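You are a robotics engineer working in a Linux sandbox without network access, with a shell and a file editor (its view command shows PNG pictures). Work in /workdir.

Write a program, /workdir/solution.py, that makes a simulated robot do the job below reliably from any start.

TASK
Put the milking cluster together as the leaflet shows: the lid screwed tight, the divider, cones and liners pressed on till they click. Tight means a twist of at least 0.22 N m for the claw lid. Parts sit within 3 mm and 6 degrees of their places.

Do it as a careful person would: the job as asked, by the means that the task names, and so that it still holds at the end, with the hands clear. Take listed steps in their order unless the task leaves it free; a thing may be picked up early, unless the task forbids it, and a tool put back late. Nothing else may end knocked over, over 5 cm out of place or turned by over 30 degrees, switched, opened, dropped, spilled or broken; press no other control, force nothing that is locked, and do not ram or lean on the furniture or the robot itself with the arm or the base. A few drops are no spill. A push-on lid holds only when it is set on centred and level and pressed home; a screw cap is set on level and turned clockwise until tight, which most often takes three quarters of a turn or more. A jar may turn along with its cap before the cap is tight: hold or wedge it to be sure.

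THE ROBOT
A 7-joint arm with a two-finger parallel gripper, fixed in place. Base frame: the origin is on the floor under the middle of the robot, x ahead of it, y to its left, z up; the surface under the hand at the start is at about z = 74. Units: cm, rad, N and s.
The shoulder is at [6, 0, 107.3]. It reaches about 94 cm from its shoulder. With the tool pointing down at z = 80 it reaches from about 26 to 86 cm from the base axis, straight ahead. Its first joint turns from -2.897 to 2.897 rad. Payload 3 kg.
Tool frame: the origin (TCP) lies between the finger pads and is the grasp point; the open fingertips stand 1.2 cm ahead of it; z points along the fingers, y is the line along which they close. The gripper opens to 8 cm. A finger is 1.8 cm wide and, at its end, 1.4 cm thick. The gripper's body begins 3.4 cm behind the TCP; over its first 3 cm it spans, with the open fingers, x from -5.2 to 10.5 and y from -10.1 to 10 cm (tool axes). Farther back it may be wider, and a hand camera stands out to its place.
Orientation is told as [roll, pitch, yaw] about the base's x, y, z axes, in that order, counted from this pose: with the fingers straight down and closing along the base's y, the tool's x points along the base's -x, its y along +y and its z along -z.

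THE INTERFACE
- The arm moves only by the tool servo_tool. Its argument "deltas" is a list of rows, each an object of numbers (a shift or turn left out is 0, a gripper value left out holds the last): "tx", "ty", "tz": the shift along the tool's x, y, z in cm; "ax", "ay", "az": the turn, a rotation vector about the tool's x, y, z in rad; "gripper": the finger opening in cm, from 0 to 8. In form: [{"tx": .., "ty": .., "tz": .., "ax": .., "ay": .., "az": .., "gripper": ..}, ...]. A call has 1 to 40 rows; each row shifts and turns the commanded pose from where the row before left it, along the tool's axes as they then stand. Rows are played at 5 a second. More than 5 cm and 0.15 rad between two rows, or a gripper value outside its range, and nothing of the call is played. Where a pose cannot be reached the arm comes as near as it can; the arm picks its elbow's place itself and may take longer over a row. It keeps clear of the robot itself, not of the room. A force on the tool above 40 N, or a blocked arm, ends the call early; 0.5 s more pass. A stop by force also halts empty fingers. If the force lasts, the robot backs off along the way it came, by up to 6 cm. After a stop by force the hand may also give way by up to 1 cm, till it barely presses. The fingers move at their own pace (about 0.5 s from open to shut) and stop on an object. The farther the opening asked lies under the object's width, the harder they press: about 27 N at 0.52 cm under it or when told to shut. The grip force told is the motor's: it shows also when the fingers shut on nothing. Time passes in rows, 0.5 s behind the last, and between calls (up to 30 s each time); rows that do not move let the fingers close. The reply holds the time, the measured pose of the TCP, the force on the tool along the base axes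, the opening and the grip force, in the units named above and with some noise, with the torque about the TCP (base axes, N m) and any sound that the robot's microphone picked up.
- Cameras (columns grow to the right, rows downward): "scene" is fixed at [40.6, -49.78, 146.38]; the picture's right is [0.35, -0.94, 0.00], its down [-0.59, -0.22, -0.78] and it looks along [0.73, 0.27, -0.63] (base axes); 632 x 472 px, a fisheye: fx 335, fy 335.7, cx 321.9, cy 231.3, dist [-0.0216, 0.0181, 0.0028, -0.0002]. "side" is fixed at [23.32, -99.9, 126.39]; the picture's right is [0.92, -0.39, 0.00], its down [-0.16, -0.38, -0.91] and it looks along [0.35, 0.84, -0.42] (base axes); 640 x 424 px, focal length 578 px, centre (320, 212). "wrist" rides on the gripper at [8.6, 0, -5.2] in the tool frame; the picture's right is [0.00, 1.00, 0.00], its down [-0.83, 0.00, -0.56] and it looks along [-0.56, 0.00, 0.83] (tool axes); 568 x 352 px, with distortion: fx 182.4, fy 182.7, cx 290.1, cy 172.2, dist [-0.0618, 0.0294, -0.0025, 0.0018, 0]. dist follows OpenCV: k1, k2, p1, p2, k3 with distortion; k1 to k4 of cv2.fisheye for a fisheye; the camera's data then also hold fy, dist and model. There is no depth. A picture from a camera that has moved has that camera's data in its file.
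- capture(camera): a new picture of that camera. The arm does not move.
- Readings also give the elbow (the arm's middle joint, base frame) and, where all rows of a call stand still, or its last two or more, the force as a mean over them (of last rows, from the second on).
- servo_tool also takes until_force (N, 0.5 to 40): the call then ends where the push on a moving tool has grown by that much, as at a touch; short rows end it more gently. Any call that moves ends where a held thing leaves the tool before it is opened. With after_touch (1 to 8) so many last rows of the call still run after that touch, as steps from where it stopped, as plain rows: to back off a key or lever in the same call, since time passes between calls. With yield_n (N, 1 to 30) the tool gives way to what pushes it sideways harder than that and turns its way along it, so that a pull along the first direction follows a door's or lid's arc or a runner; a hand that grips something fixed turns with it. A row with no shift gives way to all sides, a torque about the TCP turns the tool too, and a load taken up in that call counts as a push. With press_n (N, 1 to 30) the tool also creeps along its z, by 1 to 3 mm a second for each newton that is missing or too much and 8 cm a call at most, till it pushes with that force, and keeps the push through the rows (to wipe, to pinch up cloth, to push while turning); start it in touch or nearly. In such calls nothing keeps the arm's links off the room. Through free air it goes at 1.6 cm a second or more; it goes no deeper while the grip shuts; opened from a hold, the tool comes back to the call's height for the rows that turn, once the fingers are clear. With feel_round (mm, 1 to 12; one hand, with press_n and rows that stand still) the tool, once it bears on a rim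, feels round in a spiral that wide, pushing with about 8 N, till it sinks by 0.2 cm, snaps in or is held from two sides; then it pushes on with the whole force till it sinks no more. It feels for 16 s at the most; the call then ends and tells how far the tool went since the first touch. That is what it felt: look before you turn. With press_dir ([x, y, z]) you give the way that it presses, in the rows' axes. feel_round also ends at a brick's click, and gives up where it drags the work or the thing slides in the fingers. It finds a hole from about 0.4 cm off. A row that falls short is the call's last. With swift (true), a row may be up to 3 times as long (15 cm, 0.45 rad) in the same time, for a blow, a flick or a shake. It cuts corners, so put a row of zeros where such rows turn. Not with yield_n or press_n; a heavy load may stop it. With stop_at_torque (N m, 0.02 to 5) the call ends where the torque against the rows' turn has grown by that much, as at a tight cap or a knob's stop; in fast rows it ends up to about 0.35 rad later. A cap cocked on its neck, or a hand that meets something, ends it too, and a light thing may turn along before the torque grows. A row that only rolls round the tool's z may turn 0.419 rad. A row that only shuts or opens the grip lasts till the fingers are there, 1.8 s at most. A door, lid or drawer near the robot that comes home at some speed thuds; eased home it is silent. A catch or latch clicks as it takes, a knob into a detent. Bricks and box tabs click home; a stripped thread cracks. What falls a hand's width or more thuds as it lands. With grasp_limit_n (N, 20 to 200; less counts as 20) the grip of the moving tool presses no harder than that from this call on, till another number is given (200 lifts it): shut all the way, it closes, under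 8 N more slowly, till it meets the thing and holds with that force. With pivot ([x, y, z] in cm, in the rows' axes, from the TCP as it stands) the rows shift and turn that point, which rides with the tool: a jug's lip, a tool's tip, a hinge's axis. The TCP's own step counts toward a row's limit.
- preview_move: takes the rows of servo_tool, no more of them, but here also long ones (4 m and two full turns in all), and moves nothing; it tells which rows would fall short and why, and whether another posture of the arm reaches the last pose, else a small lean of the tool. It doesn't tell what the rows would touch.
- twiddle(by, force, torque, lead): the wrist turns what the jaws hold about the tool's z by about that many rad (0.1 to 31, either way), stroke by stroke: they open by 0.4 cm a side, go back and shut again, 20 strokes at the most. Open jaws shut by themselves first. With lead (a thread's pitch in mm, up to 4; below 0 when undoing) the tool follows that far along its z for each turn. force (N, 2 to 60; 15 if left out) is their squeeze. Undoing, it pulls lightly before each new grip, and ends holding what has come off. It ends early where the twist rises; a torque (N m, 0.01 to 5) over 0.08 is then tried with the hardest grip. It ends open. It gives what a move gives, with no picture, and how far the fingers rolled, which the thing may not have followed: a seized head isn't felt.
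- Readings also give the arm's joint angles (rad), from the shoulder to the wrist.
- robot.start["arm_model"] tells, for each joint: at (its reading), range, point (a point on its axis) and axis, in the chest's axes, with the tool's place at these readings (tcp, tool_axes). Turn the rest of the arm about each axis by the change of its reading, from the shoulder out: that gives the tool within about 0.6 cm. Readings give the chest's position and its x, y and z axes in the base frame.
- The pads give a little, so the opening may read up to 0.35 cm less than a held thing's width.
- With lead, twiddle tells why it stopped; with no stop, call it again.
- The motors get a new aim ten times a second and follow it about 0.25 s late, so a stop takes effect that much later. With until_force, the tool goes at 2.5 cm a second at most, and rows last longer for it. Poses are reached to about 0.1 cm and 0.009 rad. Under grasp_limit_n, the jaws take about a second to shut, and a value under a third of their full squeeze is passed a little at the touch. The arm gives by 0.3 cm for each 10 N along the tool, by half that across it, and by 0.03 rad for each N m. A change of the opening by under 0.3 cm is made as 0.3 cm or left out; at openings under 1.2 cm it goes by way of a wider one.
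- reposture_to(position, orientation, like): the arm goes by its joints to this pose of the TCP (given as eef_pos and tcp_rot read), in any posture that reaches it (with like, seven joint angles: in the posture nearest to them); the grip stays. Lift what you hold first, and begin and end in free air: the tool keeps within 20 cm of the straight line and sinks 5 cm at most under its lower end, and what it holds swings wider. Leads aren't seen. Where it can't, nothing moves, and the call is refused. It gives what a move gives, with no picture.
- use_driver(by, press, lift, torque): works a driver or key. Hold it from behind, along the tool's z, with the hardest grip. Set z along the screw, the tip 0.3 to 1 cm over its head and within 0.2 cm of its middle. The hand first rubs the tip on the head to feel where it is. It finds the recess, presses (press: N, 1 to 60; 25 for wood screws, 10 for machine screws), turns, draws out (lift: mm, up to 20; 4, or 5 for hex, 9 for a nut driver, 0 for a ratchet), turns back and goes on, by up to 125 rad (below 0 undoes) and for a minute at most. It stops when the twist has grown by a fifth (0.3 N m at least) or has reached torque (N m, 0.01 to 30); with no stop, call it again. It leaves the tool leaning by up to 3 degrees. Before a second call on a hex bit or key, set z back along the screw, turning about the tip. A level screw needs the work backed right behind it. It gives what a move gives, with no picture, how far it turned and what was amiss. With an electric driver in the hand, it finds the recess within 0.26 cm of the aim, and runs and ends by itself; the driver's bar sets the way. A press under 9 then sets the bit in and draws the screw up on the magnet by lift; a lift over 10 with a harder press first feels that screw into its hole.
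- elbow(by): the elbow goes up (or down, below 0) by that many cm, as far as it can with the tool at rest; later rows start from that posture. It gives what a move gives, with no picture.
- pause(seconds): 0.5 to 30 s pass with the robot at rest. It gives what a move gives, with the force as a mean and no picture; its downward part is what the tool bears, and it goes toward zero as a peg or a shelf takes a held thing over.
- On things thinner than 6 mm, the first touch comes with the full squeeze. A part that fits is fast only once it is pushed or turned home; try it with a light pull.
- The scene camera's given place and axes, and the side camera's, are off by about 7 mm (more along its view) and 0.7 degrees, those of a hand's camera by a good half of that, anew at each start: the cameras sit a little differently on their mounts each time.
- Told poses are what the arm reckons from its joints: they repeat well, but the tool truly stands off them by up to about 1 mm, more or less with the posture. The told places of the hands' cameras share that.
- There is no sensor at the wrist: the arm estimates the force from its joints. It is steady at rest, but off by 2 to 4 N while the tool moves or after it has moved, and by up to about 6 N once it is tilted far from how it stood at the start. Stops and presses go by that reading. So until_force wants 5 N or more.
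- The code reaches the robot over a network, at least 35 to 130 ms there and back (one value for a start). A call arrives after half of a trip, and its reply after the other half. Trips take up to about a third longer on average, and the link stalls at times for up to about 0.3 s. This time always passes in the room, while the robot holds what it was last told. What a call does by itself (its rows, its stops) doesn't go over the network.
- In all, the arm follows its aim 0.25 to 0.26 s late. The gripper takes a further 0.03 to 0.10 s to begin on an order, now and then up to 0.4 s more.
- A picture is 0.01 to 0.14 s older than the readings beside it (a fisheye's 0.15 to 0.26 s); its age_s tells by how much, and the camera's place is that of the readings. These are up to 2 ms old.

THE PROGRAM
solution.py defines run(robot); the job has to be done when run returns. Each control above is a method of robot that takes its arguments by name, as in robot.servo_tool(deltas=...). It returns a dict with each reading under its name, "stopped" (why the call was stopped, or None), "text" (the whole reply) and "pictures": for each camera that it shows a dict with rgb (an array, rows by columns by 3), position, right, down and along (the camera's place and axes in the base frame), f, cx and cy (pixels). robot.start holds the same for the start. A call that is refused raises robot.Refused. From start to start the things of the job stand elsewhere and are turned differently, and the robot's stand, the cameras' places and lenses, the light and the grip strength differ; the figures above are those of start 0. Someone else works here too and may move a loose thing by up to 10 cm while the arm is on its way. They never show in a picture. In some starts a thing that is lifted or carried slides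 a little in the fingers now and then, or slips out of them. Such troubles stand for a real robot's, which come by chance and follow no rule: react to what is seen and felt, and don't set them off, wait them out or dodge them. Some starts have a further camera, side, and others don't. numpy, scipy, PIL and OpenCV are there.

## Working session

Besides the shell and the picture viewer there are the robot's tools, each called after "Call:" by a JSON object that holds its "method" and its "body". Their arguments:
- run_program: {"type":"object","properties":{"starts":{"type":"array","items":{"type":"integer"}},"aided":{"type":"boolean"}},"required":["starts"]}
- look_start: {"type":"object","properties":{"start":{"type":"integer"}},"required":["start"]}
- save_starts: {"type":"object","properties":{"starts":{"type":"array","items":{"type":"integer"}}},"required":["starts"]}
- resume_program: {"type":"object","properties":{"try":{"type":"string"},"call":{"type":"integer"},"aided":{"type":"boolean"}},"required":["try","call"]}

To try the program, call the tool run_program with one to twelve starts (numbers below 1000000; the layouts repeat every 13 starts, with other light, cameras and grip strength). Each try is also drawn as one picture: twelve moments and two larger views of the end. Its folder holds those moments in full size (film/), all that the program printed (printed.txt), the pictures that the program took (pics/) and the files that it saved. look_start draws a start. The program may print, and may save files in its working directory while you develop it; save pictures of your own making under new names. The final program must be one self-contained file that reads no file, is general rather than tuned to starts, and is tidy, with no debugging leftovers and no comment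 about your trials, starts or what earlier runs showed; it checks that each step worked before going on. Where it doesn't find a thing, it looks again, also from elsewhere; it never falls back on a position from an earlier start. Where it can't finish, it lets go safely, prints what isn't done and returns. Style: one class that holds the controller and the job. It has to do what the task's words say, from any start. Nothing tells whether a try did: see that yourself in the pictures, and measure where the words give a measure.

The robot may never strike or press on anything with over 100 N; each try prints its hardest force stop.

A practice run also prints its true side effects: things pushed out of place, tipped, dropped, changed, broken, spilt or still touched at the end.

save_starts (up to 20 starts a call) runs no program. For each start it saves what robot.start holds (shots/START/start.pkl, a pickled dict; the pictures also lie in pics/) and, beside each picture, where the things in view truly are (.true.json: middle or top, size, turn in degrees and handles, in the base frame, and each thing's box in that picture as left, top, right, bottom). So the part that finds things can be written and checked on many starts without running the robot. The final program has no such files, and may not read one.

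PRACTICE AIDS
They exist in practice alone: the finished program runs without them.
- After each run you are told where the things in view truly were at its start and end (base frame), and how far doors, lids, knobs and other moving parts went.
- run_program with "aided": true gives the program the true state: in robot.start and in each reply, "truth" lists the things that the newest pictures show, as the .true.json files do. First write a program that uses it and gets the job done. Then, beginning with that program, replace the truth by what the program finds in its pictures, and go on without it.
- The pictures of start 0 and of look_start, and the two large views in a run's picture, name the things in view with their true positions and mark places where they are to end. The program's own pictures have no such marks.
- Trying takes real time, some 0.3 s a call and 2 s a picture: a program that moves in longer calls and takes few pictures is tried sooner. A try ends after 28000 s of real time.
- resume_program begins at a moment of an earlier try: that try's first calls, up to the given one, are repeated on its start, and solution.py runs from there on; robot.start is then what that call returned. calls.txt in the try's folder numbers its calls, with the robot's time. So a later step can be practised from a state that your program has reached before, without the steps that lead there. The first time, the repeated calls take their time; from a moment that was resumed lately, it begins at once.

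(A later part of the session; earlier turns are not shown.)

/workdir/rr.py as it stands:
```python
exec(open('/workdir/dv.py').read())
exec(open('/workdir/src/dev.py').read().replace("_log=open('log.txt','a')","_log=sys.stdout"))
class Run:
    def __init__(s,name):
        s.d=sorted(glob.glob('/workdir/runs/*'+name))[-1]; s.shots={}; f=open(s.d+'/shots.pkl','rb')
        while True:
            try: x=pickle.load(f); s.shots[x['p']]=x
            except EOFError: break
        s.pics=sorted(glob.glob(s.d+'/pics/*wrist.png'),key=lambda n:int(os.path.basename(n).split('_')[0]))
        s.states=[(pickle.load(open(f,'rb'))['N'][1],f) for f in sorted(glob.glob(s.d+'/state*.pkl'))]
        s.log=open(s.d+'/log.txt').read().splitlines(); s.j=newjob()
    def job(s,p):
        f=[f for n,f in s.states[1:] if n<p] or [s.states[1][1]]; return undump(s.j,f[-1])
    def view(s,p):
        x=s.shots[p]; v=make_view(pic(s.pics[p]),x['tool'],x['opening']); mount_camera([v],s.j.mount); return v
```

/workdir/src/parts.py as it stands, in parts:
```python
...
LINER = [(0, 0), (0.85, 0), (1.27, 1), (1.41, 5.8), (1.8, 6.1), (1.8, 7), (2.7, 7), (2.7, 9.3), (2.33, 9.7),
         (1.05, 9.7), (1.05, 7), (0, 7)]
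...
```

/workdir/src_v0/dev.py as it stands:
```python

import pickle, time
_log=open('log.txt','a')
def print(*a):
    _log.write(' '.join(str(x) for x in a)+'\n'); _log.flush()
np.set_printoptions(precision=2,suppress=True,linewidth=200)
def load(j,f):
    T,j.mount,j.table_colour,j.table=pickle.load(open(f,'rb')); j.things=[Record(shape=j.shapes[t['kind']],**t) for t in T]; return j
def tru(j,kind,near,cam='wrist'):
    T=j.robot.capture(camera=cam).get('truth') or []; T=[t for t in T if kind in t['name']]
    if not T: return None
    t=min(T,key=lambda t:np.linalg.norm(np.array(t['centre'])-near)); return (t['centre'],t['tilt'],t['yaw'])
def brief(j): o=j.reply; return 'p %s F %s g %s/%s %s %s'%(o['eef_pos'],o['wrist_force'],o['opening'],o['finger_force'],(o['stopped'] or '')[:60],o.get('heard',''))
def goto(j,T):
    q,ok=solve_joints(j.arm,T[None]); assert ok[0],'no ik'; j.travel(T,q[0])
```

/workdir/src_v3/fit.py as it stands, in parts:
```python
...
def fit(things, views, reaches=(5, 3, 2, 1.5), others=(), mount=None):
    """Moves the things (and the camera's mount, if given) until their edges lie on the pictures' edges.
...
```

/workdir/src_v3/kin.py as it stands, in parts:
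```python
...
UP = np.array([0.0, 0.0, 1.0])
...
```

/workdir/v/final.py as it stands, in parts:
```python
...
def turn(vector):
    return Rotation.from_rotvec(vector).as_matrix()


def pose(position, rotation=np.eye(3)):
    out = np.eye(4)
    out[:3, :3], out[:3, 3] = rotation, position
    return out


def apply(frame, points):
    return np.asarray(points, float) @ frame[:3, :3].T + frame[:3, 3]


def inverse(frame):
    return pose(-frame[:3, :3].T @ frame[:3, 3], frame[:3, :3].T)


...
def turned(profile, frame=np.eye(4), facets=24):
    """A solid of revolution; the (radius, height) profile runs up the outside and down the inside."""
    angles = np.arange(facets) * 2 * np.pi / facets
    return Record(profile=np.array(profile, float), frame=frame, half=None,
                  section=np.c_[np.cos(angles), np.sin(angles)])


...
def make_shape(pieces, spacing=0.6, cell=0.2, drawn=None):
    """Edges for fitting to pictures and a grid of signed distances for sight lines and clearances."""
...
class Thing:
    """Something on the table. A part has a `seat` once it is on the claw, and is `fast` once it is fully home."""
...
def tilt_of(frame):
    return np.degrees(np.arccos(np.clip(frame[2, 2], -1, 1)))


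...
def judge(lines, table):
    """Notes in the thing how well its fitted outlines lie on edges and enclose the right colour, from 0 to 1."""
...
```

Call:
{"method": "run_program", "body": {"starts": [52,58,61,66,67,68,69], "aided": true}}

```text
start 52: the program ran to its end; ended at 2231 s after 1692 calls; force stops 0; side effects: none; picture: runs/033_start52/film.png
truly, at the start (base frame, cm): valve ball middle [47.2, 1.0, 75.0], turned -31.0 degrees; claw seal middle [77.7, 34.6, 75.8], turned -91.0 degrees; teat cup shell middle [64.7, -39.8, 79.9], turned 9.0 degrees; teat cup shell middle [64.4, -27.6, 79.9], turned 6.0 degrees; teat cup shell middle [60.6, -56.7, 79.9], turned 172.0 degrees; teat cup shell middle [88.1, -41.3, 79.9], turned 78.0 degrees; claw lid middle [59.2, 8.3, 76.0], turned 28.0 degrees; air divider middle [65.9, -20.2, 75.1], turned 21.0 degrees; amber sight cone middle [59.8, 20.1, 76.1], turned -70.0 degrees; teat cup liner middle [88.4, -33.3, 76.2], turned 29.0 degrees; amber sight cone middle [78.3, 7.8, 76.1], turned -77.0 degrees; teat cup liner middle [60.4, -5.6, 79.3], turned 79.0 degrees; amber sight cone middle [87.5, 24.0, 76.1], turned -6.0 degrees; teat cup liner middle [51.8, -23.9, 76.1], turned 109.0 degrees; amber sight cone middle [63.7, 33.6, 76.1], turned -38.0 degrees; teat cup liner middle [51.4, -40.3, 76.1], turned -81.0 degrees
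truly, at the end (base frame, cm): valve ball middle [66.9, -7.9, 77.2], turned -162.0 degrees; claw seal middle [67.0, -8.0, 78.7], turned -166.0 degrees; teat cup shell middle [72.8, -14.4, 86.4], turned -90.0 degrees; teat cup shell middle [72.8, -1.6, 86.4], turned -90.0 degrees; teat cup shell middle [60.0, -1.6, 86.4], turned -91.0 degrees; teat cup shell middle [60.1, -14.5, 86.4], turned -90.0 degrees; claw lid middle [67.0, -8.0, 80.9], turned 176.0 degrees; air divider middle [67.0, -8.0, 83.0], turned 0.0 degrees; amber sight cone middle [73.4, -14.4, 80.2], turned -76.0 degrees; teat cup liner middle [73.4, -1.6, 90.2], turned -105.0 degrees; amber sight cone middle [73.4, -1.6, 80.2], turned -113.0 degrees; teat cup liner middle [60.6, -14.5, 90.2], turned 152.0 degrees; amber sight cone middle [60.6, -1.6, 80.2], turned -46.0 degrees; teat cup liner middle [73.4, -14.4, 90.2], turned -129.0 degrees; amber sight cone middle [60.6, -14.4, 80.2], turned -148.0 degrees; teat cup liner middle [60.6, -1.6, 90.2], turned -100.0 degrees

start 58: the program ran to its end; ended at 2159 s after 1600 calls; force stops 0; side effects: none; picture: runs/033_start58/film.png
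truly, at the start (base frame, cm): valve ball middle [81.2, 34.8, 75.8], turned 118.0 degrees; claw seal middle [78.0, 45.0, 75.8], turned -90.0 degrees; teat cup shell middle [60.4, -3.8, 79.9], turned -111.0 degrees; teat cup shell middle [65.1, -38.4, 79.9], turned -50.0 degrees; teat cup shell middle [45.0, 0.4, 79.9], turned -37.0 degrees; teat cup shell middle [52.6, -37.3, 79.9], turned -94.0 degrees; claw lid middle [63.5, 50.9, 76.0], turned 142.0 degrees; air divider middle [74.2, 28.9, 75.9], turned 65.0 degrees; amber sight cone middle [77.6, 16.5, 76.1], turned -155.0 degrees; teat cup liner middle [61.8, 9.3, 79.3], turned -6.0 degrees; amber sight cone middle [56.9, 19.1, 76.1], turned 173.0 degrees; teat cup liner middle [77.0, -1.4, 76.1], turned -53.0 degrees; amber sight cone middle [65.1, 21.3, 76.1], turned 37.0 degrees; teat cup liner middle [72.1, -24.7, 76.3], turned -32.0 degrees; amber sight cone middle [55.9, 27.4, 76.1], turned -162.0 degrees; teat cup liner middle [86.0, -36.5, 76.1], turned 74.0 degrees
truly, at the end (base frame, cm): valve ball middle [67.1, 7.1, 77.2], turned -119.0 degrees; claw seal middle [67.0, 7.0, 78.7], turned -75.0 degrees; teat cup shell middle [72.8, 0.5, 86.4], turned -90.0 degrees; teat cup shell middle [60.0, 13.4, 86.4], turned -90.0 degrees; teat cup shell middle [72.8, 13.3, 86.4], turned -91.0 degrees; teat cup shell middle [60.0, 0.6, 86.4], turned -91.0 degrees; claw lid middle [67.0, 7.0, 80.9], turned -104.0 degrees; air divider middle [67.0, 7.0, 83.0], turned 0.0 degrees; amber sight cone middle [73.4, 13.4, 80.2], turned -150.0 degrees; teat cup liner middle [73.4, 13.3, 90.2], turned -87.0 degrees; amber sight cone middle [60.6, 13.4, 80.2], turned -166.0 degrees; teat cup liner middle [60.6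, 13.4, 90.2], turned -85.0 degrees; amber sight cone middle [73.4, 0.6, 80.2], turned 32.0 degrees; teat cup liner middle [73.4, 0.5, 90.2], turned 166.0 degrees; amber sight cone middle [60.6, 0.6, 80.2], turned -167.0 degrees; teat cup liner middle [60.6, 0.6, 90.2], turned -97.0 degrees

start 61: the program ran to its end; ended at 2060 s after 1547 calls; force stops 1, the hardest at 40 N; side effects: none; picture: runs/033_start61/film.png
truly, at the start (base frame, cm): valve ball middle [76.4, 29.1, 75.8], turned 89.0 degrees; claw seal middle [78.0, 45.0, 75.8], turned -90.0 degrees; teat cup shell middle [55.0, -8.0, 79.9], turned 104.0 degrees; teat cup shell middle [49.5, 2.7, 79.9], turned -112.0 degrees; teat cup shell middle [83.3, -36.1, 79.9], turned -91.0 degrees; teat cup shell middle [73.2, -46.3, 79.9], turned -109.0 degrees; claw lid middle [48.5, 50.9, 76.0], turned 2.0 degrees; air divider middle [87.7, 34.4, 75.1], turned -28.0 degrees; amber sight cone middle [59.3, 54.9, 76.1], turned -118.0 degrees; teat cup liner middle [80.0, 5.5, 76.1], turned -24.0 degrees; amber sight cone middle [80.8, 17.3, 76.1], turned 69.0 degrees; teat cup liner middle [65.3, 16.5, 76.4], turned 151.0 degrees; amber sight cone middle [57.1, 45.5, 76.1], turned -65.0 degrees; teat cup liner middle [59.0, -28.5, 76.1], turned 134.0 degrees; amber sight cone middle [67.5, 46.5, 76.1], turned -35.0 degrees; teat cup liner middle [51.7, -23.3, 76.1], turned 157.0 degrees
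truly, at the end (base frame, cm): valve ball middle [67.1, 7.0, 77.2], turned 62.0 degrees; claw seal middle [67.0, 7.0, 78.7], turned -143.0 degrees; teat cup shell middle [72.8, 0.7, 86.4], turned -89.0 degrees; teat cup shell middle [72.8, 13.4, 86.4], turned -87.0 degrees; teat cup shell middle [60.0, 13.5, 86.4], turned -93.0 degrees; teat cup shell middle [60.1, 0.6, 86.4], turned -90.0 degrees; claw lid middle [67.0, 7.0, 80.9], turned 118.0 degrees; air divider middle [67.0, 7.0, 83.0], turned -87.0 degrees; amber sight cone middle [60.6, 0.6, 80.2], turned -162.0 degrees; teat cup liner middle [73.4, 0.7, 90.2], turned -86.0 degrees; amber sight cone middle [73.4, 13.4, 80.2], turned 74.0 degrees; teat cup liner middle [73.4, 13.4, 90.2], turned 180.0 degrees; amber sight cone middle [60.6, 13.4, 80.2], turned -75.0 degrees; teat cup liner middle [60.6, 0.6, 90.2], turned -159.0 degrees; amber sight cone middle [73.4, 0.6, 80.2], turned -60.0 degrees; teat cup liner middle [60.6, 13.4, 90.2], turned -145.0 degrees

start 66: the program ran to its end; ended at 1559 s after 1194 calls; force stops 0; side effects: none; picture: runs/033_start66/film.png
truly, at the start (base frame, cm): valve ball middle [59.7, 5.9, 75.0], turned -165.0 degrees; claw seal middle [78.0, 30.0, 75.8], turned -90.0 degrees; teat cup shell middle [78.3, -3.0, 79.9], turned 69.0 degrees; teat cup shell middle [46.6, -18.8, 79.9], turned -139.0 degrees; teat cup shell middle [67.5, -27.8, 79.9], turned -62.0 degrees; teat cup shell middle [57.6, -41.8, 79.9], turned 157.0 degrees; claw lid middle [92.0, 21.4, 76.0], turned -101.0 degrees; air divider middle [67.7, -14.0, 75.6], turned -45.0 degrees; amber sight cone middle [47.8, 22.2, 76.1], turned -16.0 degrees; teat cup liner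 middle [53.4, -3.9, 76.1], turned 93.0 degrees; amber sight cone middle [64.9, 20.9, 76.1], turned 88.0 degrees; teat cup liner middle [54.4, -17.3, 76.3], turned 75.0 degrees; amber sight cone middle [67.8, 12.5, 76.1], turned 119.0 degrees; teat cup liner middle [78.3, -14.3, 76.1], turned 114.0 degrees; amber sight cone middle [57.1, 22.7, 76.1], turned -120.0 degrees; teat cup liner middle [71.7, -55.4, 76.1], turned -165.0 degrees
truly, at the end (base frame, cm): valve ball middle [67.1, -7.9, 77.2], turned 170.0 degrees; claw seal middle [67.0, -8.0, 78.7], turned -165.0 degrees; teat cup shell middle [60.0, -1.6, 86.4], turned -86.0 degrees; teat cup shell middle [72.8, -14.4, 86.4], turned -89.0 degrees; teat cup shell middle [72.8, -1.6, 86.4], turned -88.0 degrees; teat cup shell middle [60.0, -14.4, 86.4], turned -87.0 degrees; claw lid middle [67.0, -8.0, 80.9], turned 130.0 degrees; air divider middle [67.0, -8.0, 83.0], turned 3.0 degrees; amber sight cone middle [60.6, -14.4, 80.2], turned -69.0 degrees; teat cup liner middle [73.4, -14.4, 90.2], turned -116.0 degrees; amber sight cone middle [73.4, -14.4, 80.2], turned 72.0 degrees; teat cup liner middle [73.4, -1.6, 90.2], turned -137.0 degrees; amber sight cone middle [73.4, -1.6, 80.2], turned 92.0 degrees; teat cup liner middle [60.6, -1.6, 90.2], turned -122.0 degrees; amber sight cone middle [60.6, -1.6, 80.2], turned -165.0 degrees; teat cup liner middle [60.6, -14.4, 90.2], turned -148.0 degrees

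start 67: the program ran to its end; ended at 2018 s after 1455 calls; force stops 0; side effects: none; picture: runs/033_start67/film.png
truly, at the start (base frame, cm): valve ball middle [73.8, 47.9, 75.0], turned -179.0 degrees; claw seal middle [78.0, 40.0, 75.8], turned -90.0 degrees; teat cup shell middle [78.4, 2.0, 79.9], turned 64.0 degrees; teat cup shell middle [61.5, -17.3, 79.9], turned 5.0 degrees; teat cup shell middle [44.3, -5.1, 79.9], turned -72.0 degrees; teat cup shell middle [63.4, -33.5, 79.9], turned -160.0 degrees; claw lid middle [77.4, 12.0, 76.3], turned -132.0 degrees; air divider middle [66.5, 7.4, 75.6], turned -24.0 degrees; amber sight cone middle [48.5, 17.3, 76.1], turned -80.0 degrees; teat cup liner middle [69.0, -19.3, 76.1], turned -84.0 degrees; amber sight cone middle [51.2, 29.1, 76.1], turned -102.0 degrees; teat cup liner middle [55.3, 0.9, 76.1], turned 62.0 degrees; amber sight cone middle [52.4, 7.6, 76.1], turned -57.0 degrees; teat cup liner middle [51.2, -32.3, 76.1], turned 147.0 degrees; amber sight cone middle [57.5, 33.9, 76.1], turned 177.0 degrees; teat cup liner middle [82.0, -35.1, 76.3], turned 138.0 degrees
truly, at the end (base frame, cm): valve ball middle [67.1, 2.1, 77.2], turned 165.0 degrees; claw seal middle [66.9, 2.0, 78.7], turned -105.0 degrees; teat cup shell middle [60.0, 8.4, 86.4], turned -88.0 degrees; teat cup shell middle [72.8, 8.4, 86.4], turned -87.0 degrees; teat cup shell middle [72.8, -4.4, 86.4], turned -88.0 degrees; teat cup shell middle [60.1, -4.4, 86.4], turned -88.0 degrees; claw lid middle [67.0, 2.0, 80.9], turned 35.0 degrees; air divider middle [67.0, 2.0, 83.0], turned 1.0 degrees; amber sight cone middle [73.4, -4.4, 80.2], turned -146.0 degrees; teat cup liner middle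 [60.6, 8.4, 90.2], turned -162.0 degrees; amber sight cone middle [60.6, 8.4, 80.2], turned -107.0 degrees; teat cup liner middle [73.4, 8.4, 90.2], turned -159.0 degrees; amber sight cone middle [73.4, 8.4, 80.2], turned -23.0 degrees; teat cup liner middle [73.4, -4.4, 90.2], turned 156.0 degrees; amber sight cone middle [60.6, -4.4, 80.2], turned 118.0 degrees; teat cup liner middle [60.6, -4.4, 90.2], turned -148.0 degrees

start 68: the program ran to its end; ended at 1616 s after 1243 calls; force stops 1, the hardest at 48 N; side effects: none; picture: runs/033_start68/film.png
truly, at the start (base frame, cm): valve ball middle [53.3, 46.2, 75.0], turned -71.0 degrees; claw seal middle [77.7, 39.3, 75.8], turned -92.0 degrees; teat cup shell middle [75.4, -49.7, 79.9], turned 105.0 degrees; teat cup shell middle [54.3, -11.0, 79.9], turned 165.0 degrees; teat cup shell middle [54.3, -26.1, 79.9], turned 85.0 degrees; teat cup shell middle [62.6, -44.2, 79.9], turned -3.0 degrees; claw lid middle [79.1, 20.1, 76.8], turned 15.0 degrees; air divider middle [81.4, 4.1, 75.1], turned 51.0 degrees; amber sight cone middle [60.5, 25.0, 76.1], turned -52.0 degrees; teat cup liner middle [64.7, 23.7, 76.1], turned 153.0 degrees; amber sight cone middle [54.9, 53.4, 76.1], turned 117.0 degrees; teat cup liner middle [79.4, -8.8, 76.1], turned -153.0 degrees; amber sight cone middle [80.4, 11.3, 76.1], turned 79.0 degrees; teat cup liner middle [70.2, -24.6, 76.3], turned -19.0 degrees; amber sight cone middle [67.3, 34.5, 76.1], turned -91.0 degrees; teat cup liner middle [66.8, -34.9, 76.1], turned -169.0 degrees
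truly, at the end (base frame, cm): valve ball middle [66.9, 2.1, 77.2], turned -87.0 degrees; claw seal middle [67.0, 2.0, 78.7], turned -75.0 degrees; teat cup shell middle [60.0, -4.4, 86.4], turned -90.0 degrees; teat cup shell middle [72.9, 8.4, 86.4], turned -91.0 degrees; teat cup shell middle [72.8, -4.4, 86.4], turned -90.0 degrees; teat cup shell middle [60.1, 8.4, 86.4], turned -88.0 degrees; claw lid middle [67.0, 2.0, 80.9], turned 132.0 degrees; air divider middle [67.0, 2.0, 83.0], turned 92.0 degrees; amber sight cone middle [73.4, -4.4, 80.2], turned -107.0 degrees; teat cup liner middle [73.4, 8.4, 90.2], turned -140.0 degrees; amber sight cone middle [60.6, -4.4, 80.2], turned 38.0 degrees; teat cup liner middle [60.7, 8.4, 90.2], turned -6.0 degrees; amber sight cone middle [73.4, 8.4, 80.2], turned 55.0 degrees; teat cup liner middle [73.4, -4.4, 90.2], turned -123.0 degrees; amber sight cone middle [60.6, 8.4, 80.2], turned -87.0 degrees; teat cup liner middle [60.6, -4.4, 90.2], turned -75.0 degrees

start 69: the program ran to its end; ended at 2136 s after 1552 calls; force stops 0; side effects: none; picture: runs/033_start69/film.png
truly, at the start (base frame, cm): valve ball middle [49.0, 22.6, 75.0], turned 124.0 degrees; claw seal middle [78.7, 40.1, 75.8], turned -90.0 degrees; teat cup shell middle [50.6, 4.7, 79.9], turned 50.0 degrees; teat cup shell middle [62.4, -20.6, 79.9], turned 103.0 degrees; teat cup shell middle [57.6, -29.4, 79.9], turned 125.0 degrees; teat cup shell middle [66.9, -39.8, 79.9], turned 75.0 degrees; claw lid middle [74.4, 24.3, 76.8], turned 6.0 degrees; air divider middle [65.4, 26.0, 75.1], turned -43.0 degrees; amber sight cone middle [62.2, 46.8, 76.1], turned -161.0 degrees; teat cup liner middle [78.2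, 4.1, 76.1], turned -49.0 degrees; amber sight cone middle [64.8, 34.2, 76.1], turned -106.0 degrees; teat cup liner middle [70.0, -20.2, 76.1], turned 134.0 degrees; amber sight cone middle [57.7, 21.9, 76.1], turned -111.0 degrees; teat cup liner middle [67.3, -13.1, 76.1], turned 148.0 degrees; amber sight cone middle [63.6, 53.4, 76.1], turned -9.0 degrees; teat cup liner middle [85.1, -36.2, 76.3], turned 151.0 degrees
truly, at the end (base frame, cm): valve ball middle [66.9, 7.0, 77.2], turned 128.0 degrees; claw seal middle [67.0, 7.0, 78.7], turned -78.0 degrees; teat cup shell middle [72.9, 13.4, 86.4], turned -88.0 degrees; teat cup shell middle [72.8, 0.6, 86.4], turned -91.0 degrees; teat cup shell middle [60.0, 13.4, 86.4], turned -89.0 degrees; teat cup shell middle [60.0, 0.6, 86.4], turned -91.0 degrees; claw lid middle [67.0, 7.0, 80.9], turned 139.0 degrees; air divider middle [67.0, 7.0, 83.0], turned -87.0 degrees; amber sight cone middle [60.6, 13.4, 80.2], turned -151.0 degrees; teat cup liner middle [73.4, 0.6, 90.2], turned -70.0 degrees; amber sight cone middle [73.4, 0.6, 80.2], turned -112.0 degrees; teat cup liner middle [73.5, 13.4, 90.2], turned -40.0 degrees; amber sight cone middle [73.4, 13.4, 80.2], turned -96.0 degrees; teat cup liner middle [60.6, 13.4, 90.2], turned 33.0 degrees; amber sight cone middle [60.6, 0.6, 80.2], turned -63.0 degrees; teat cup liner middle [60.6, 0.6, 90.2], turned -47.0 degrees
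```

```bash
cd /workdir && for s in 52 58 61 66 67 68 69; do echo "== $s"; grep "TROUBLE\|FLIPPED\|HEARD\|STOP\|SLID\|Not done\|assembled\|^ *[0-9]* c[0-9]* p[0-9]* clear\|Giving" runs/033_start$s/log.txt | cut -c1-150 | head -24; done
```

```text
== 52
  92 c70 p18 clear liner [60.46 -5.69 79.3 ] t0 y-0 e0.75 c0.98 m1.20
 212 c135 p26   SLID
 468 c316 p45   SLID
 917 c691 p82 clear liner [ 88.46 -33.43  76.13] t77 y-106 e0.71 c0.89 m1.09
 917 c691 p82 clear rack [ 78.06 -37.62  77.98] t0 y-0 e0.61 c0.61 m0.80
 917 c691 p82 clear shell [ 64.6  -39.29  79.9 ] t0 y-80 e0.81 c0.81 m1.11 n28
 964 c721 p87 clear liner [ 88.46 -33.43  76.13] t77 y-106 e0.71 c0.89 m1.09
 964 c721 p87 clear rack [ 78.06 -37.62  77.98] t0 y-0 e0.61 c0.61 m0.80
1016 c749 p90 clear liner [ 88.5  -33.38  76.13] t77 y-107 e0.77 c0.93 m1.09
1220 c908 p107   SLID
1316 c986 p117 TROUBLE the shell has moved [ 87.71 -41.45  79.9 ] p [82.16, -38.76, 89.66] F [-1.0, 0.4, 0.6] g 6.29/0.1   
1687 c1283 p162 TROUBLE the liner is not where it was [63.42 31.62 76.13] p [57.16, 27.96, 83.9] F [0.3, 0.8, 1.1] g 7.37/0.0   
1990 c1517 p198   SLID
2230 c1692 p213 The cluster is assembled.
== 58
  90 c69 p18 clear liner [61.74  9.19 79.3 ] t0 y0 e0.75 c0.98 m1.21
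 168 c108 p23 clear liner [76.95 -1.51 76.13] t77 y62 e0.86 c0.97 m1.25
 271 c176 p31   SLID
 396 c279 p41 clear shell [60.82 -4.1  79.9 ] t0 y159 e0.82 c0.82 m1.11 n33
 566 c380 p54 TROUBLE the fingers missed the divider [73.72 29.15 75.1 ] p [73.66, 29.21, 76.32] F [-0.5, 1.2, 1.2] g 3.28/40.0   
 621 c424 p60   SLID
1333 c1007 p123   HEARD thud, thud
1334 c1007 p123 TROUBLE the shell slipped out [60.73 -0.5  74.  ] p [60.73, -0.5, 99.22] F [0.9, 0.1, 1.2] g 0.0/30.9 the held thing left the tool; th
1777 c1328 p167   SLID
1896 c1418 p174 clear rack [ 77.96 -22.64  77.98] t0 y-0 e0.64 c0.64 m0.83
2042 c1521 p185   SLID
2158 c1600 p193 The cluster is assembled.
== 61
  90 c69 p18 clear liner [80.15  5.61 76.13] t77 y103 e0.88 c0.99 m1.32
 189 c124 p26   SLID
 445 c334 p46 TROUBLE the lid is not where it was [48.49 51.12 76.  ] p [48.51, 51.12, 83.41] F [-1.0, 0.7, -0.6] g 7.94/0.0   
 514 c388 p54   STOP servo_tool  at 40 N  [67.17, 7.15, 80.91] ['install', 'carry_out', 'mount_part', 'push']
 763 c499 p68   SLID
1057 c737 p91 TROUBLE the cone slipped out [59.32 55.15 74.  ] p [59.32, 55.15, 85.99] F [-1.9, 1.0, 0.8] g 0.0/26.4 stopped in row 8: the held thing 
1126 c791 p99   SLID
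2017 c1516 p183   SLID
2059 c1547 p185 The cluster is assembled.
== 66
  89 c70 p18 clear liner [ 78.28 -14.26  76.13] t77 y-108 e0.86 c0.99 m1.23
 143 c95 p21   SLID
 371 c266 p41 clear shell [77.81 -2.79 79.9 ] t0 y-26 e0.86 c0.86 m1.15 n10
 551 c382 p55   SLID
1226 c946 p110   SLID
1392 c1071 p120   SLID
1558 c1194 p132 The cluster is assembled.
== 67
 384 c268 p37 clear shell [78.02  2.34 79.9 ] t0 y-35 e0.72 c0.72 m1.02 n7
 462 c325 p45   SLID
 564 c379 p51   SLID
1560 c1140 p135   SLID
1647 c1204 p140   HEARD thud
1672 c1223 p144 TROUBLE the liner is not on its seat [60.69  8.46 85.3 ] p [61.28, 7.1, 100.44] F [0.1, 0.5, -1.4] g 6.4/0.0   
1830 c1338 p160 clear rack [ 75.49 -31.88  77.98] t0 y172 e0.58 c0.58 m0.72
1931 c1399 p166   SLID
2017 c1455 p171 The cluster is assembled.
== 68
  93 c69 p18 clear liner [79.21 -8.91 76.13] t77 y5 e0.87 c0.99 m1.21
 386 c281 p39   STOP twiddle  at 48 N  [67.13, 2.19, 80.68] ['advance', 'install', 'carry_out', 'mount_part']
1145 c876 p103   SLID
1502 c1158 p131   SLID
1615 c1243 p138 The cluster is assembled.
== 69
  92 c69 p18 clear liner [78.09  3.97 76.13] t77 y82 e0.91 c0.99 m1.29
 847 c633 p73   SLID
1264 c943 p109   SLID
1347 c1003 p114   SLID
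1487 c1105 p124   HEARD thud
1508 c1122 p128 TROUBLE the liner is not on its seat [60.52 13.33 85.3 ] p [61.6, 14.8, 99.81] F [-1.5, 0.3, -1.7] g 6.41/0.0   
1787 c1309 p168   SLID
1824 c1337 p170 clear rack [ 79.42 -22.1   77.98] t0 y0 e0.70 c0.70 m0.86
1908 c1391 p175   HEARD thud
1910 c1391 p175 TROUBLE the liner slipped out [ 80.9  -28.19  74.  ] p [80.9, -28.19, 91.5] F [-1.3, 1.7, 3.8] g 0.0/32.0 the held thing left the tool
2135 c1552 p197 The cluster is assembled.
```

```bash
cd /workdir && grep -n -B14 -A3 "HEARD thud" runs/033_start67/log.txt | cut -c1-215; echo; grep -n -m1 -B12 -A3 "HEARD thud" runs/033_start69/log.txt | cut -c1-215
```

```text
343-1583 c1155 p136     push [0.18 0.03 0.56] p [73.48, -4.37, 96.38] F [1.2, -0.1, 2.0] g 2.44/0.0  
344-1584 c1156 p136     push [-0.42  0.03  4.96] p [73.5, -4.37, 96.37] F [0.6, -0.1, 6.4] g 2.44/0.0  
345-1585 c1157 p136     push [-1.12 -0.07  9.86] p [73.55, -4.35, 96.39] F [-0.1, -0.2, 11.3] g 2.44/0.0  
346-1586 c1158 p136     push [-0.72  0.23 13.16] p [73.56, -4.36, 96.38] F [0.3, 0.1, 14.6] g 2.44/0.0  
347-1587 c1159 p136     push [-3.02  0.63 17.16] p [73.54, -4.37, 96.26] F [-2.0, 0.5, 18.6] g 2.44/0.3  snap
348-1588 c1160 p136   pressed 0.06 True
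349-1592 c1163 p137   inspect liner [73.71 -4.48 90.05] t3 y-30 e0.77 c0.99 m1.28 [ 0.23 -0.13 -0.1 ] | true-est [-0.31  0.08  0.15] tilt 0 yaw 156
350-1592 c1163 p137 plan liner [ 69.04 -19.3   76.13] t77 y94 e0.82 c0.98 m1.25 seat cost 2.9 w5.4 d0.7 lean64 tilt24 []
351-1605 c1170 p138   track liner [ 69.16 -19.25  76.13] t77 y93 e0.91 c0.98 m1.25 shift 0.14 turn -1.1 | true-est [-0.06 -0.05 -0.03] tilt 77 yaw -66
352-1612 c1176 p139   track liner [ 69.14 -19.25  76.13] t77 y93 e0.84 c0.99 m1.25 shift 0.03 turn -0.1 | true-est [-0.04 -0.05 -0.03] tilt 77 yaw -66
353-1624 c1186 p139   gripped p [68.63, -15.83, 77.54] F [2.4, 2.3, -1.6] g 3.8/26.7  
354-1627 c1187 p139   lifted [0. 0. 8.] p [68.61, -15.83, 85.56] F [1.9, 0.9, -3.2] g 3.69/28.2  
355-1639 c1197 p140   hold liner e0.43 [-0.46  0.06  0.75] across 0.37 [-0.1 -2.3  0.3] | true-est [ 0.43  0.52 -0.13] tilt 10 yaw -108
356-1647 c1203 p140   lowered 3.84 p [60.34, 7.98, 100.86] F [1.7, 3.9, 1.2] g 3.69/27.4 stopped in row 4: the force on the tool changed by as much as was aske  | true-est [ 0.42  0.48 -0.19] tilt 10 yaw -108
357:1647 c1204 p140   HEARD thud
358-1651 c1207 p141   inspect liner [60.71  9.67 89.12] t20 y45 e0.65 c0.53 m1.25 [ 0.02  1.2  -1.03] | true-est [12.69 -1.27  1.08] tilt 0 yaw -159
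359-1672 c1223 p144   inspect liner [61.21  9.15 90.71] t11 y45 e0.17 c0.14 m1.25 [0.52 0.69 0.56] | true-est [12.19 -0.75 -0.51] tilt 0 yaw -159
360-1672 c1223 p144 TROUBLE the liner is not on its seat [60.69  8.46 85.3 ] p [61.28, 7.1, 100.44] F [0.1, 0.5, -1.4] g 6.4/0.0   

318-1409 c1044 p118   track liner [ 67.29 -13.27  76.13] t77 y61 e0.80 c0.99 m1.34 shift 0.06 turn -0.0 | true-est [ 0.01  0.17 -0.03] tilt 77 yaw 148
319-1417 c1050 p118   gripped p [68.48, -10.64, 77.43] F [-2.8, 2.0, -0.1] g 3.62/38.0  
320-1419 c1051 p118   lifted [0. 0. 8.] p [68.5, -10.58, 85.47] F [-2.1, 2.1, -2.3] g 3.6/37.4  
321-1426 c1057 p119   hold liner e0.54 [-0.08 -0.05  0.17] across 0.16 [-0.2  0.8  0.5] | true-est [-0.03  0.02 -0.11] tilt 78 yaw -114
322-1437 c1066 p121   set down liner [ 58.84 -25.29  76.13] t77 y-24 e0.90 c0.95 m1.34 | true-est [ 0.06 -0.01 -0.03] tilt 77 yaw -116
323-1437 c1066 p121 plan liner [ 58.84 -25.29  76.13] t77 y-24 e0.90 c0.95 m1.34 seat cost 1.5 w5.4 d0.7 lean48 tilt34 []
324-1446 c1072 p122   track liner [ 58.79 -25.36  76.13] t77 y-24 e0.84 c0.96 m1.34 shift 0.09 turn 0.2 | true-est [ 0.11  0.06 -0.03] tilt 77 yaw -116
325-1450 c1075 p123   track liner [ 58.76 -25.36  76.13] t77 y-24 e0.88 c0.96 m1.34 shift 0.03 turn 0.0 | true-est [ 0.14  0.06 -0.03] tilt 77 yaw -116
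326-1462 c1085 p123   gripped p [55.41, -23.71, 77.43] F [-2.3, 0.9, -1.2] g 3.62/36.6  
327-1464 c1086 p123   lifted [0. 0. 8.] p [55.47, -23.74, 85.42] F [-4.7, 0.1, -1.7] g 3.6/37.2  
328-1480 c1098 p124   hold liner e0.41 [0.13 0.   0.25] across 0.18 [ 0.1  0.1 -0.2] | true-est [ 0.29  0.47 -0.31] tilt 7 yaw 120
329-1487 c1104 p124   lowered 3.94 p [60.34, 12.84, 101.2] F [-2.8, 0.4, 3.6] g 3.6/37.3 stopped in row 4: the force on the tool changed by as much as was aske  | true-est [ 0.31  0.54 -0.29] tilt 9 yaw 120
330:1487 c1105 p124   HEARD thud
331-1491 c1108 p125   inspect liner [61.63 14.59 88.14] t16 y60 e0.44 c0.12 m1.34 [ 1.1   1.26 -2.01] | true-est [11.87 -1.19  2.06] tilt 0 yaw -40
332-1508 c1122 p128   inspect liner [61.13 13.22 90.52] t6 y60 e0.17 c0.17 m1.34 [ 0.61 -0.12  0.37] | true-est [12.37  0.18 -0.32] tilt 0 yaw -40
333-1508 c1122 p128 TROUBLE the liner is not on its seat [60.52 13.33 85.3 ] p [61.6, 14.8, 99.81] F [-1.5, 0.3, -1.7] g 6.41/0.0   
```

```bash
cd /workdir && for k in liner seal ball; do echo "== $k"; grep -h -A1 "hold $k" runs/03[0-3]*/log.txt | grep "lowered" | awk '{printf "%.1f\n",$5}' | sort -n | uniq -c | tr -s ' \n' ' '; echo; done; ls t*.py; grep -l check_hold t*.py; grep -n "def fit" -A62 src/fit.py
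```

```text
== liner
 9 -0.1 18 -0.0 18 0.0 10 0.1 1 3.8 1 3.9 
== seal
 3 -0.1 5 -0.0 14 0.0 2 0.1 1 0.2 
== ball
 4 -0.1 8 -0.0 8 0.0 4 0.1 
t1.py
t10.py
t2.py
t3.py
t4.py
t5.py
t6.py
t7.py
t8.py
t9.py
tr.py
tt.py
136:def fit(things, views, reaches=(5, 3, 2, 1.5), others=(), mount=None):
137-    """Moves the things (and the camera's mount, if given) until their edges lie on the pictures' edges.
138-
139-    Each thing's `slack` tells how far each of its six freedoms may be expected to move."""
140-    size = 6 * len(things) + 6
141-    moved = np.zeros(size)
142-    stiffness = np.r_[np.concatenate([thing.slack for thing in things]), [0.5] * 3, [0.01] * 3] ** -2.0
143-    if mount is None:
144-        stiffness[-6:] = 1e12
145-    else:
146-        moved[-6:] = mount
147-    for reach in reaches:
148-        lines = [(k, find_edges(outline(thing, view, [o for o in (*things, *others) if o is not thing]), reach))
149-                 for k, thing in enumerate(things) for view in views]
150-        for _ in range(3):
151-            normal, pull = np.diag(stiffness), -stiffness * moved
152-            for k, line in lines:
153-                misfit, by_thing, by_camera = edge_rows(line)
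154-                weight = line.clear * np.where(line.rim, 1, 0.6) / (1 + (misfit / (0.3 * reach)) ** 2)
155-                rows = np.hstack([by_thing, by_camera])
156-                place = np.r_[6 * k:6 * k + 6, size - 6:size]
157-                normal[np.ix_(place, place)] += rows.T @ (rows * weight[:, None])
158-                pull[place] -= rows.T @ (weight * misfit)
159-            step = np.linalg.solve(normal, pull)
160-            moved += step
161-            for k, thing in enumerate(things):
162-                thing.pose = nudged(thing.pose, step[6 * k:6 * k + 6], thing.shape.middle)
163-            if mount is not None:
164-                mount[:] = moved[-6:]
165-                mount_camera(views, mount)
166-    return [line for _, line in lines]
```

```bash
cd /workdir && cat > t11.py <<'EOF'
exec(open('/workdir/rr.py').read())
import re
kinds=sys.argv[2].split(',')
def hold_fit(j,x,view,sw):
    kind=x['held']; shape=j.shapes[kind]
    if kind=='liner': shape=make_shape([turned(LINER,np.diag([1,x['opening']/x['width'],1,1]))],cell=0.3)
    out=[]
    v=Record(**{**vars(view),'camera':inverse(view.tool)@view.camera})
    for s in sw:
        seen=Thing(kind,shape,pose(0,turn((0,s,0)))@x['in_hand'])
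        swivel,roll=1e-5 if kind=='ball' else 0.3,0.3 if kind=='divider' else 0.02
        seen.slack=np.array([1,0.02,1,0.02,swivel,roll])
        judge(fit([seen],[v],(12,8,5,3,2,1.5)),j.table_colour)
        out.append(seen)
    return out
for d in sorted(glob.glob('/workdir/runs/'+sys.argv[1])):
    R=Run(os.path.basename(d))
    for l in R.log:
        m=re.match(r' *\d+ c\d+ p(\d+) +hold (\w+)',l)
        if not m or m[2] not in kinds: continue
        p=int(m[1]); x=R.shots[p]; j=R.job(p); view=R.view(p)
        pred=x['tool']@x['in_hand']; mid=apply(pred,j.shapes[m[2]].middle*(1 if m[2]=='shell' else UP))
        T=[q for q in x['truth'] if q['name'].endswith(m[2])]
        if not T: continue
        q=min(T,key=lambda q:np.linalg.norm(np.array(q['centre'])-mid))
        s='%s p%d %s truetilt %d | pred t%.0f d%.2f'%(os.path.basename(d),p,m[2],q['tilt'],tilt_of(pred),np.linalg.norm(np.array(q['centre'])-mid))
        for seen in hold_fit(j,x,view,(0,-.15,.15)):
            P=x['tool']@seen.pose; c=apply(P,j.shapes[m[2]].middle*(1 if m[2]=='shell' else UP))
            s+=' | e%.2f t%.0f d%.2f'%(seen.edges,tilt_of(P),np.linalg.norm(np.array(q['centre'])-c))
        sys.stdout.write(s+'\n'); sys.stdout.flush()
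EOF
time python t11.py '03[23]*' liner > v/hold_liner.txt 2>&1; grep -c . v/hold_liner.txt; awk '$5<30' v/hold_liner.txt | cut -c5-130
```

```text
85
start52 p135 liner truetilt 0 | pred t0 d0.18 | e0.71 t1 d0.12 | e0.71 t3 d0.13 | e0.58 t2 d0.30
start52 p140 liner truetilt 0 | pred t0 d0.03 | e0.81 t1 d0.19 | e0.81 t1 d0.19 | e0.78 t1 d0.18
start52 p145 liner truetilt 1 | pred t0 d0.16 | e0.78 t0 d0.08 | e0.78 t0 d0.08 | e0.48 t9 d0.26
start55 p142 liner truetilt 1 | pred t0 d0.14 | e0.66 t1 d0.25 | e0.70 t5 d0.30 | e0.46 t6 d0.63
start55 p147 liner truetilt 4 | pred t0 d0.36 | e0.72 t5 d0.18 | e0.70 t5 d0.18 | e0.43 t8 d0.71
start55 p152 liner truetilt 0 | pred t0 d0.16 | e0.62 t2 d0.22 | e0.60 t1 d0.17 | e0.51 t2 d0.52
start55 p157 liner truetilt 0 | pred t0 d0.07 | e0.45 t2 d0.21 | e0.43 t2 d0.20 | e0.42 t3 d0.47
start56 p112 liner truetilt 1 | pred t0 d0.24 | e0.46 t1 d0.16 | e0.47 t1 d0.16 | e0.25 t12 d0.13
start56 p117 liner truetilt 0 | pred t0 d0.13 | e0.79 t0 d0.11 | e0.80 t2 d0.05 | e0.72 t2 d0.23
start56 p127 liner truetilt 2 | pred t0 d0.16 | e0.70 t2 d0.09 | e0.71 t2 d0.09 | e0.71 t2 d0.09
start56 p140 liner truetilt 2 | pred t0 d0.27 | e0.88 t3 d0.06 | e0.88 t3 d0.06 | e0.49 t7 d0.41
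start57 p112 liner truetilt 0 | pred t0 d0.29 | e0.92 t0 d0.19 | e0.90 t1 d0.20 | e0.68 t10 d0.28
start57 p117 liner truetilt 0 | pred t0 d0.25 | e0.87 t0 d0.18 | e0.87 t0 d0.18 | e0.68 t7 d0.32
start57 p127 liner truetilt 0 | pred t0 d0.21 | e0.61 t2 d0.13 | e0.59 t2 d0.12 | e0.39 t7 d0.50
start57 p140 liner truetilt 1 | pred t0 d0.05 | e0.77 t1 d0.13 | e0.70 t3 d0.14 | e0.77 t2 d0.15
start58 p178 liner truetilt 1 | pred t0 d0.47 | e0.68 t1 d0.25 | e0.79 t1 d0.07 | e0.46 t11 d0.41
start58 p183 liner truetilt 5 | pred t0 d0.17 | e0.81 t6 d0.06 | e0.34 t12 d0.25 | e0.82 t6 d0.06
start58 p188 liner truetilt 1 | pred t0 d0.18 | e0.73 t1 d0.20 | e0.74 t1 d0.20 | e0.65 t2 d0.22
start58 p201 liner truetilt 0 | pred t0 d0.18 | e0.49 t0 d0.15 | e0.52 t0 d0.16 | e0.50 t0 d0.15
start59 p179 liner truetilt 1 | pred t0 d0.21 | e0.64 t1 d0.18 | e0.65 t1 d0.18 | e0.65 t1 d0.18
start59 p184 liner truetilt 0 | pred t0 d0.22 | e0.69 t1 d0.11 | e0.59 t3 d0.22 | e0.69 t1 d0.11
start59 p189 liner truetilt 0 | pred t0 d0.25 | e0.72 t0 d0.09 | e0.72 t0 d0.09 | e0.72 t0 d0.09
start59 p202 liner truetilt 1 | pred t0 d0.21 | e0.84 t0 d0.13 | e0.84 t0 d0.13 | e0.85 t0 d0.13
start61 p219 liner truetilt 1 | pred t0 d0.38 | e0.69 t2 d0.15 | e0.68 t1 d0.15 | e0.68 t2 d0.15
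start63 p133 liner truetilt 0 | pred t0 d0.20 | e0.76 t2 d0.16 | e0.75 t2 d0.16 | e0.74 t0 d0.17
start63 p138 liner truetilt 4 | pred t0 d0.31 | e0.54 t4 d0.09 | e0.54 t4 d0.09 | e0.54 t4 d0.09
start63 p143 liner truetilt 1 | pred t0 d0.13 | e0.80 t1 d0.16 | e0.82 t1 d0.16 | e0.80 t1 d0.16
start63 p148 liner truetilt 0 | pred t0 d0.17 | e0.69 t0 d0.15 | e0.69 t0 d0.15 | e0.36 t5 d0.51
start52 p193 liner truetilt 1 | pred t0 d0.18 | e0.80 t1 d0.15 | e0.78 t1 d0.14 | e0.45 t4 d0.32
start52 p198 liner truetilt 1 | pred t0 d0.42 | e0.81 t1 d0.16 | e0.84 t1 d0.15 | e0.81 t1 d0.16
start52 p203 liner truetilt 0 | pred t0 d0.16 | e0.79 t0 d0.14 | e0.79 t0 d0.14 | e0.78 t1 d0.16
start52 p208 liner truetilt 0 | pred t0 d0.16 | e0.82 t1 d0.11 | e0.80 t1 d0.11 | e0.80 t1 d0.11
start58 p162 liner truetilt 1 | pred t0 d0.23 | e0.81 t1 d0.05 | e0.81 t1 d0.05 | e0.80 t1 d0.05
start58 p167 liner truetilt 4 | pred t0 d0.28 | e0.72 t5 d0.08 | e0.39 t7 d0.57 | e0.71 t5 d0.08
start58 p172 liner truetilt 0 | pred t0 d0.20 | e0.72 t1 d0.17 | e0.74 t1 d0.17 | e0.66 t1 d0.22
start58 p185 liner truetilt 1 | pred t0 d0.27 | e0.67 t1 d0.11 | e0.67 t1 d0.11 | e0.68 t1 d0.10
start61 p168 liner truetilt 0 | pred t0 d0.36 | e0.70 t1 d0.24 | e0.70 t1 d0.24 | e0.68 t1 d0.24
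start61 p173 liner truetilt 0 | pred t0 d0.20 | e0.87 t0 d0.20 | e0.87 t0 d0.20 | e0.86 t0 d0.21
start61 p178 liner truetilt 2 | pred t0 d0.25 | e0.33 t5 d0.08 | e0.36 t5 d0.10 | e0.33 t5 d0.07
start61 p183 liner truetilt 1 | pred t0 d0.40 | e0.70 t3 d0.10 | e0.70 t2 d0.10 | e0.62 t3 d0.15
start66 p110 liner truetilt 0 | pred t0 d0.35 | e0.62 t0 d0.13 | e0.62 t1 d0.13 | e0.62 t1 d0.14
start66 p115 liner truetilt 1 | pred t0 d0.21 | e0.74 t1 d0.14 | e0.73 t1 d0.14 | e0.74 t1 d0.14
start66 p120 liner truetilt 1 | pred t0 d0.40 | e0.80 t1 d0.07 | e0.74 t3 d0.12 | e0.63 t4 d0.20
start66 p130 liner truetilt 1 | pred t0 d0.14 | e0.48 t0 d0.15 | e0.48 t1 d0.15 | e0.48 t0 d0.15
start67 p130 liner truetilt 0 | pred t0 d0.07 | e0.46 t3 d0.13 | e0.62 t0 d0.28 | e0.36 t4 d0.25
start67 p135 liner truetilt 1 | pred t0 d0.43 | e0.55 t1 d0.08 | e0.54 t1 d0.09 | e0.37 t12 d0.54
start67 p140 liner truetilt 10 | pred t0 d0.69 | e0.43 t2 d0.22 | e0.54 t9 d0.10 | e0.18 t13 d1.42
start67 p158 liner truetilt 0 | pred t0 d0.11 | e0.78 t0 d0.04 | e0.78 t0 d0.04 | e0.78 t0 d0.04
start67 p166 liner truetilt 6 | pred t0 d0.76 | e0.65 t6 d0.09 | e0.65 t4 d0.60 | e0.67 t12 d0.24
start68 p121 liner truetilt 0 | pred t0 d0.13 | e0.53 t1 d0.14 | e0.56 t1 d0.15 | e0.35 t8 d0.54
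start68 p126 liner truetilt 4 | pred t0 d0.44 | e0.42 t3 d1.00 | e0.38 t3 d0.16 | e0.30 t16 d0.59
start68 p131 liner truetilt 2 | pred t0 d0.34 | e0.78 t2 d0.28 | e0.79 t2 d0.28 | e0.77 t2 d0.28
start68 p136 liner truetilt 1 | pred t0 d0.14 | e0.53 t1 d0.23 | e0.56 t0 d0.23 | e0.53 t11 d0.88
start69 p109 liner truetilt 1 | pred t0 d0.49 | e0.53 t2 d0.38 | e0.71 t0 d0.07 | e0.39 t3 d0.36
start69 p114 liner truetilt 0 | pred t0 d0.27 | e0.63 t1 d0.13 | e0.62 t1 d0.13 | e0.40 t7 d0.52
start69 p124 liner truetilt 7 | pred t0 d0.63 | e0.41 t0 d0.45 | e0.88 t7 d0.12 | e0.39 t15 d1.18
start69 p168 liner truetilt 2 | pred t0 d0.61 | e0.71 t1 d0.11 | e0.70 t1 d0.13 | e0.25 t16 d0.64
start69 p189 liner truetilt 1 | pred t0 d0.13 | e0.74 t1 d0.16 | e0.74 t1 d0.16 | e0.74 t1 d0.16
real	0m32.449s
user	0m29.943s
sys	0m1.717s
```

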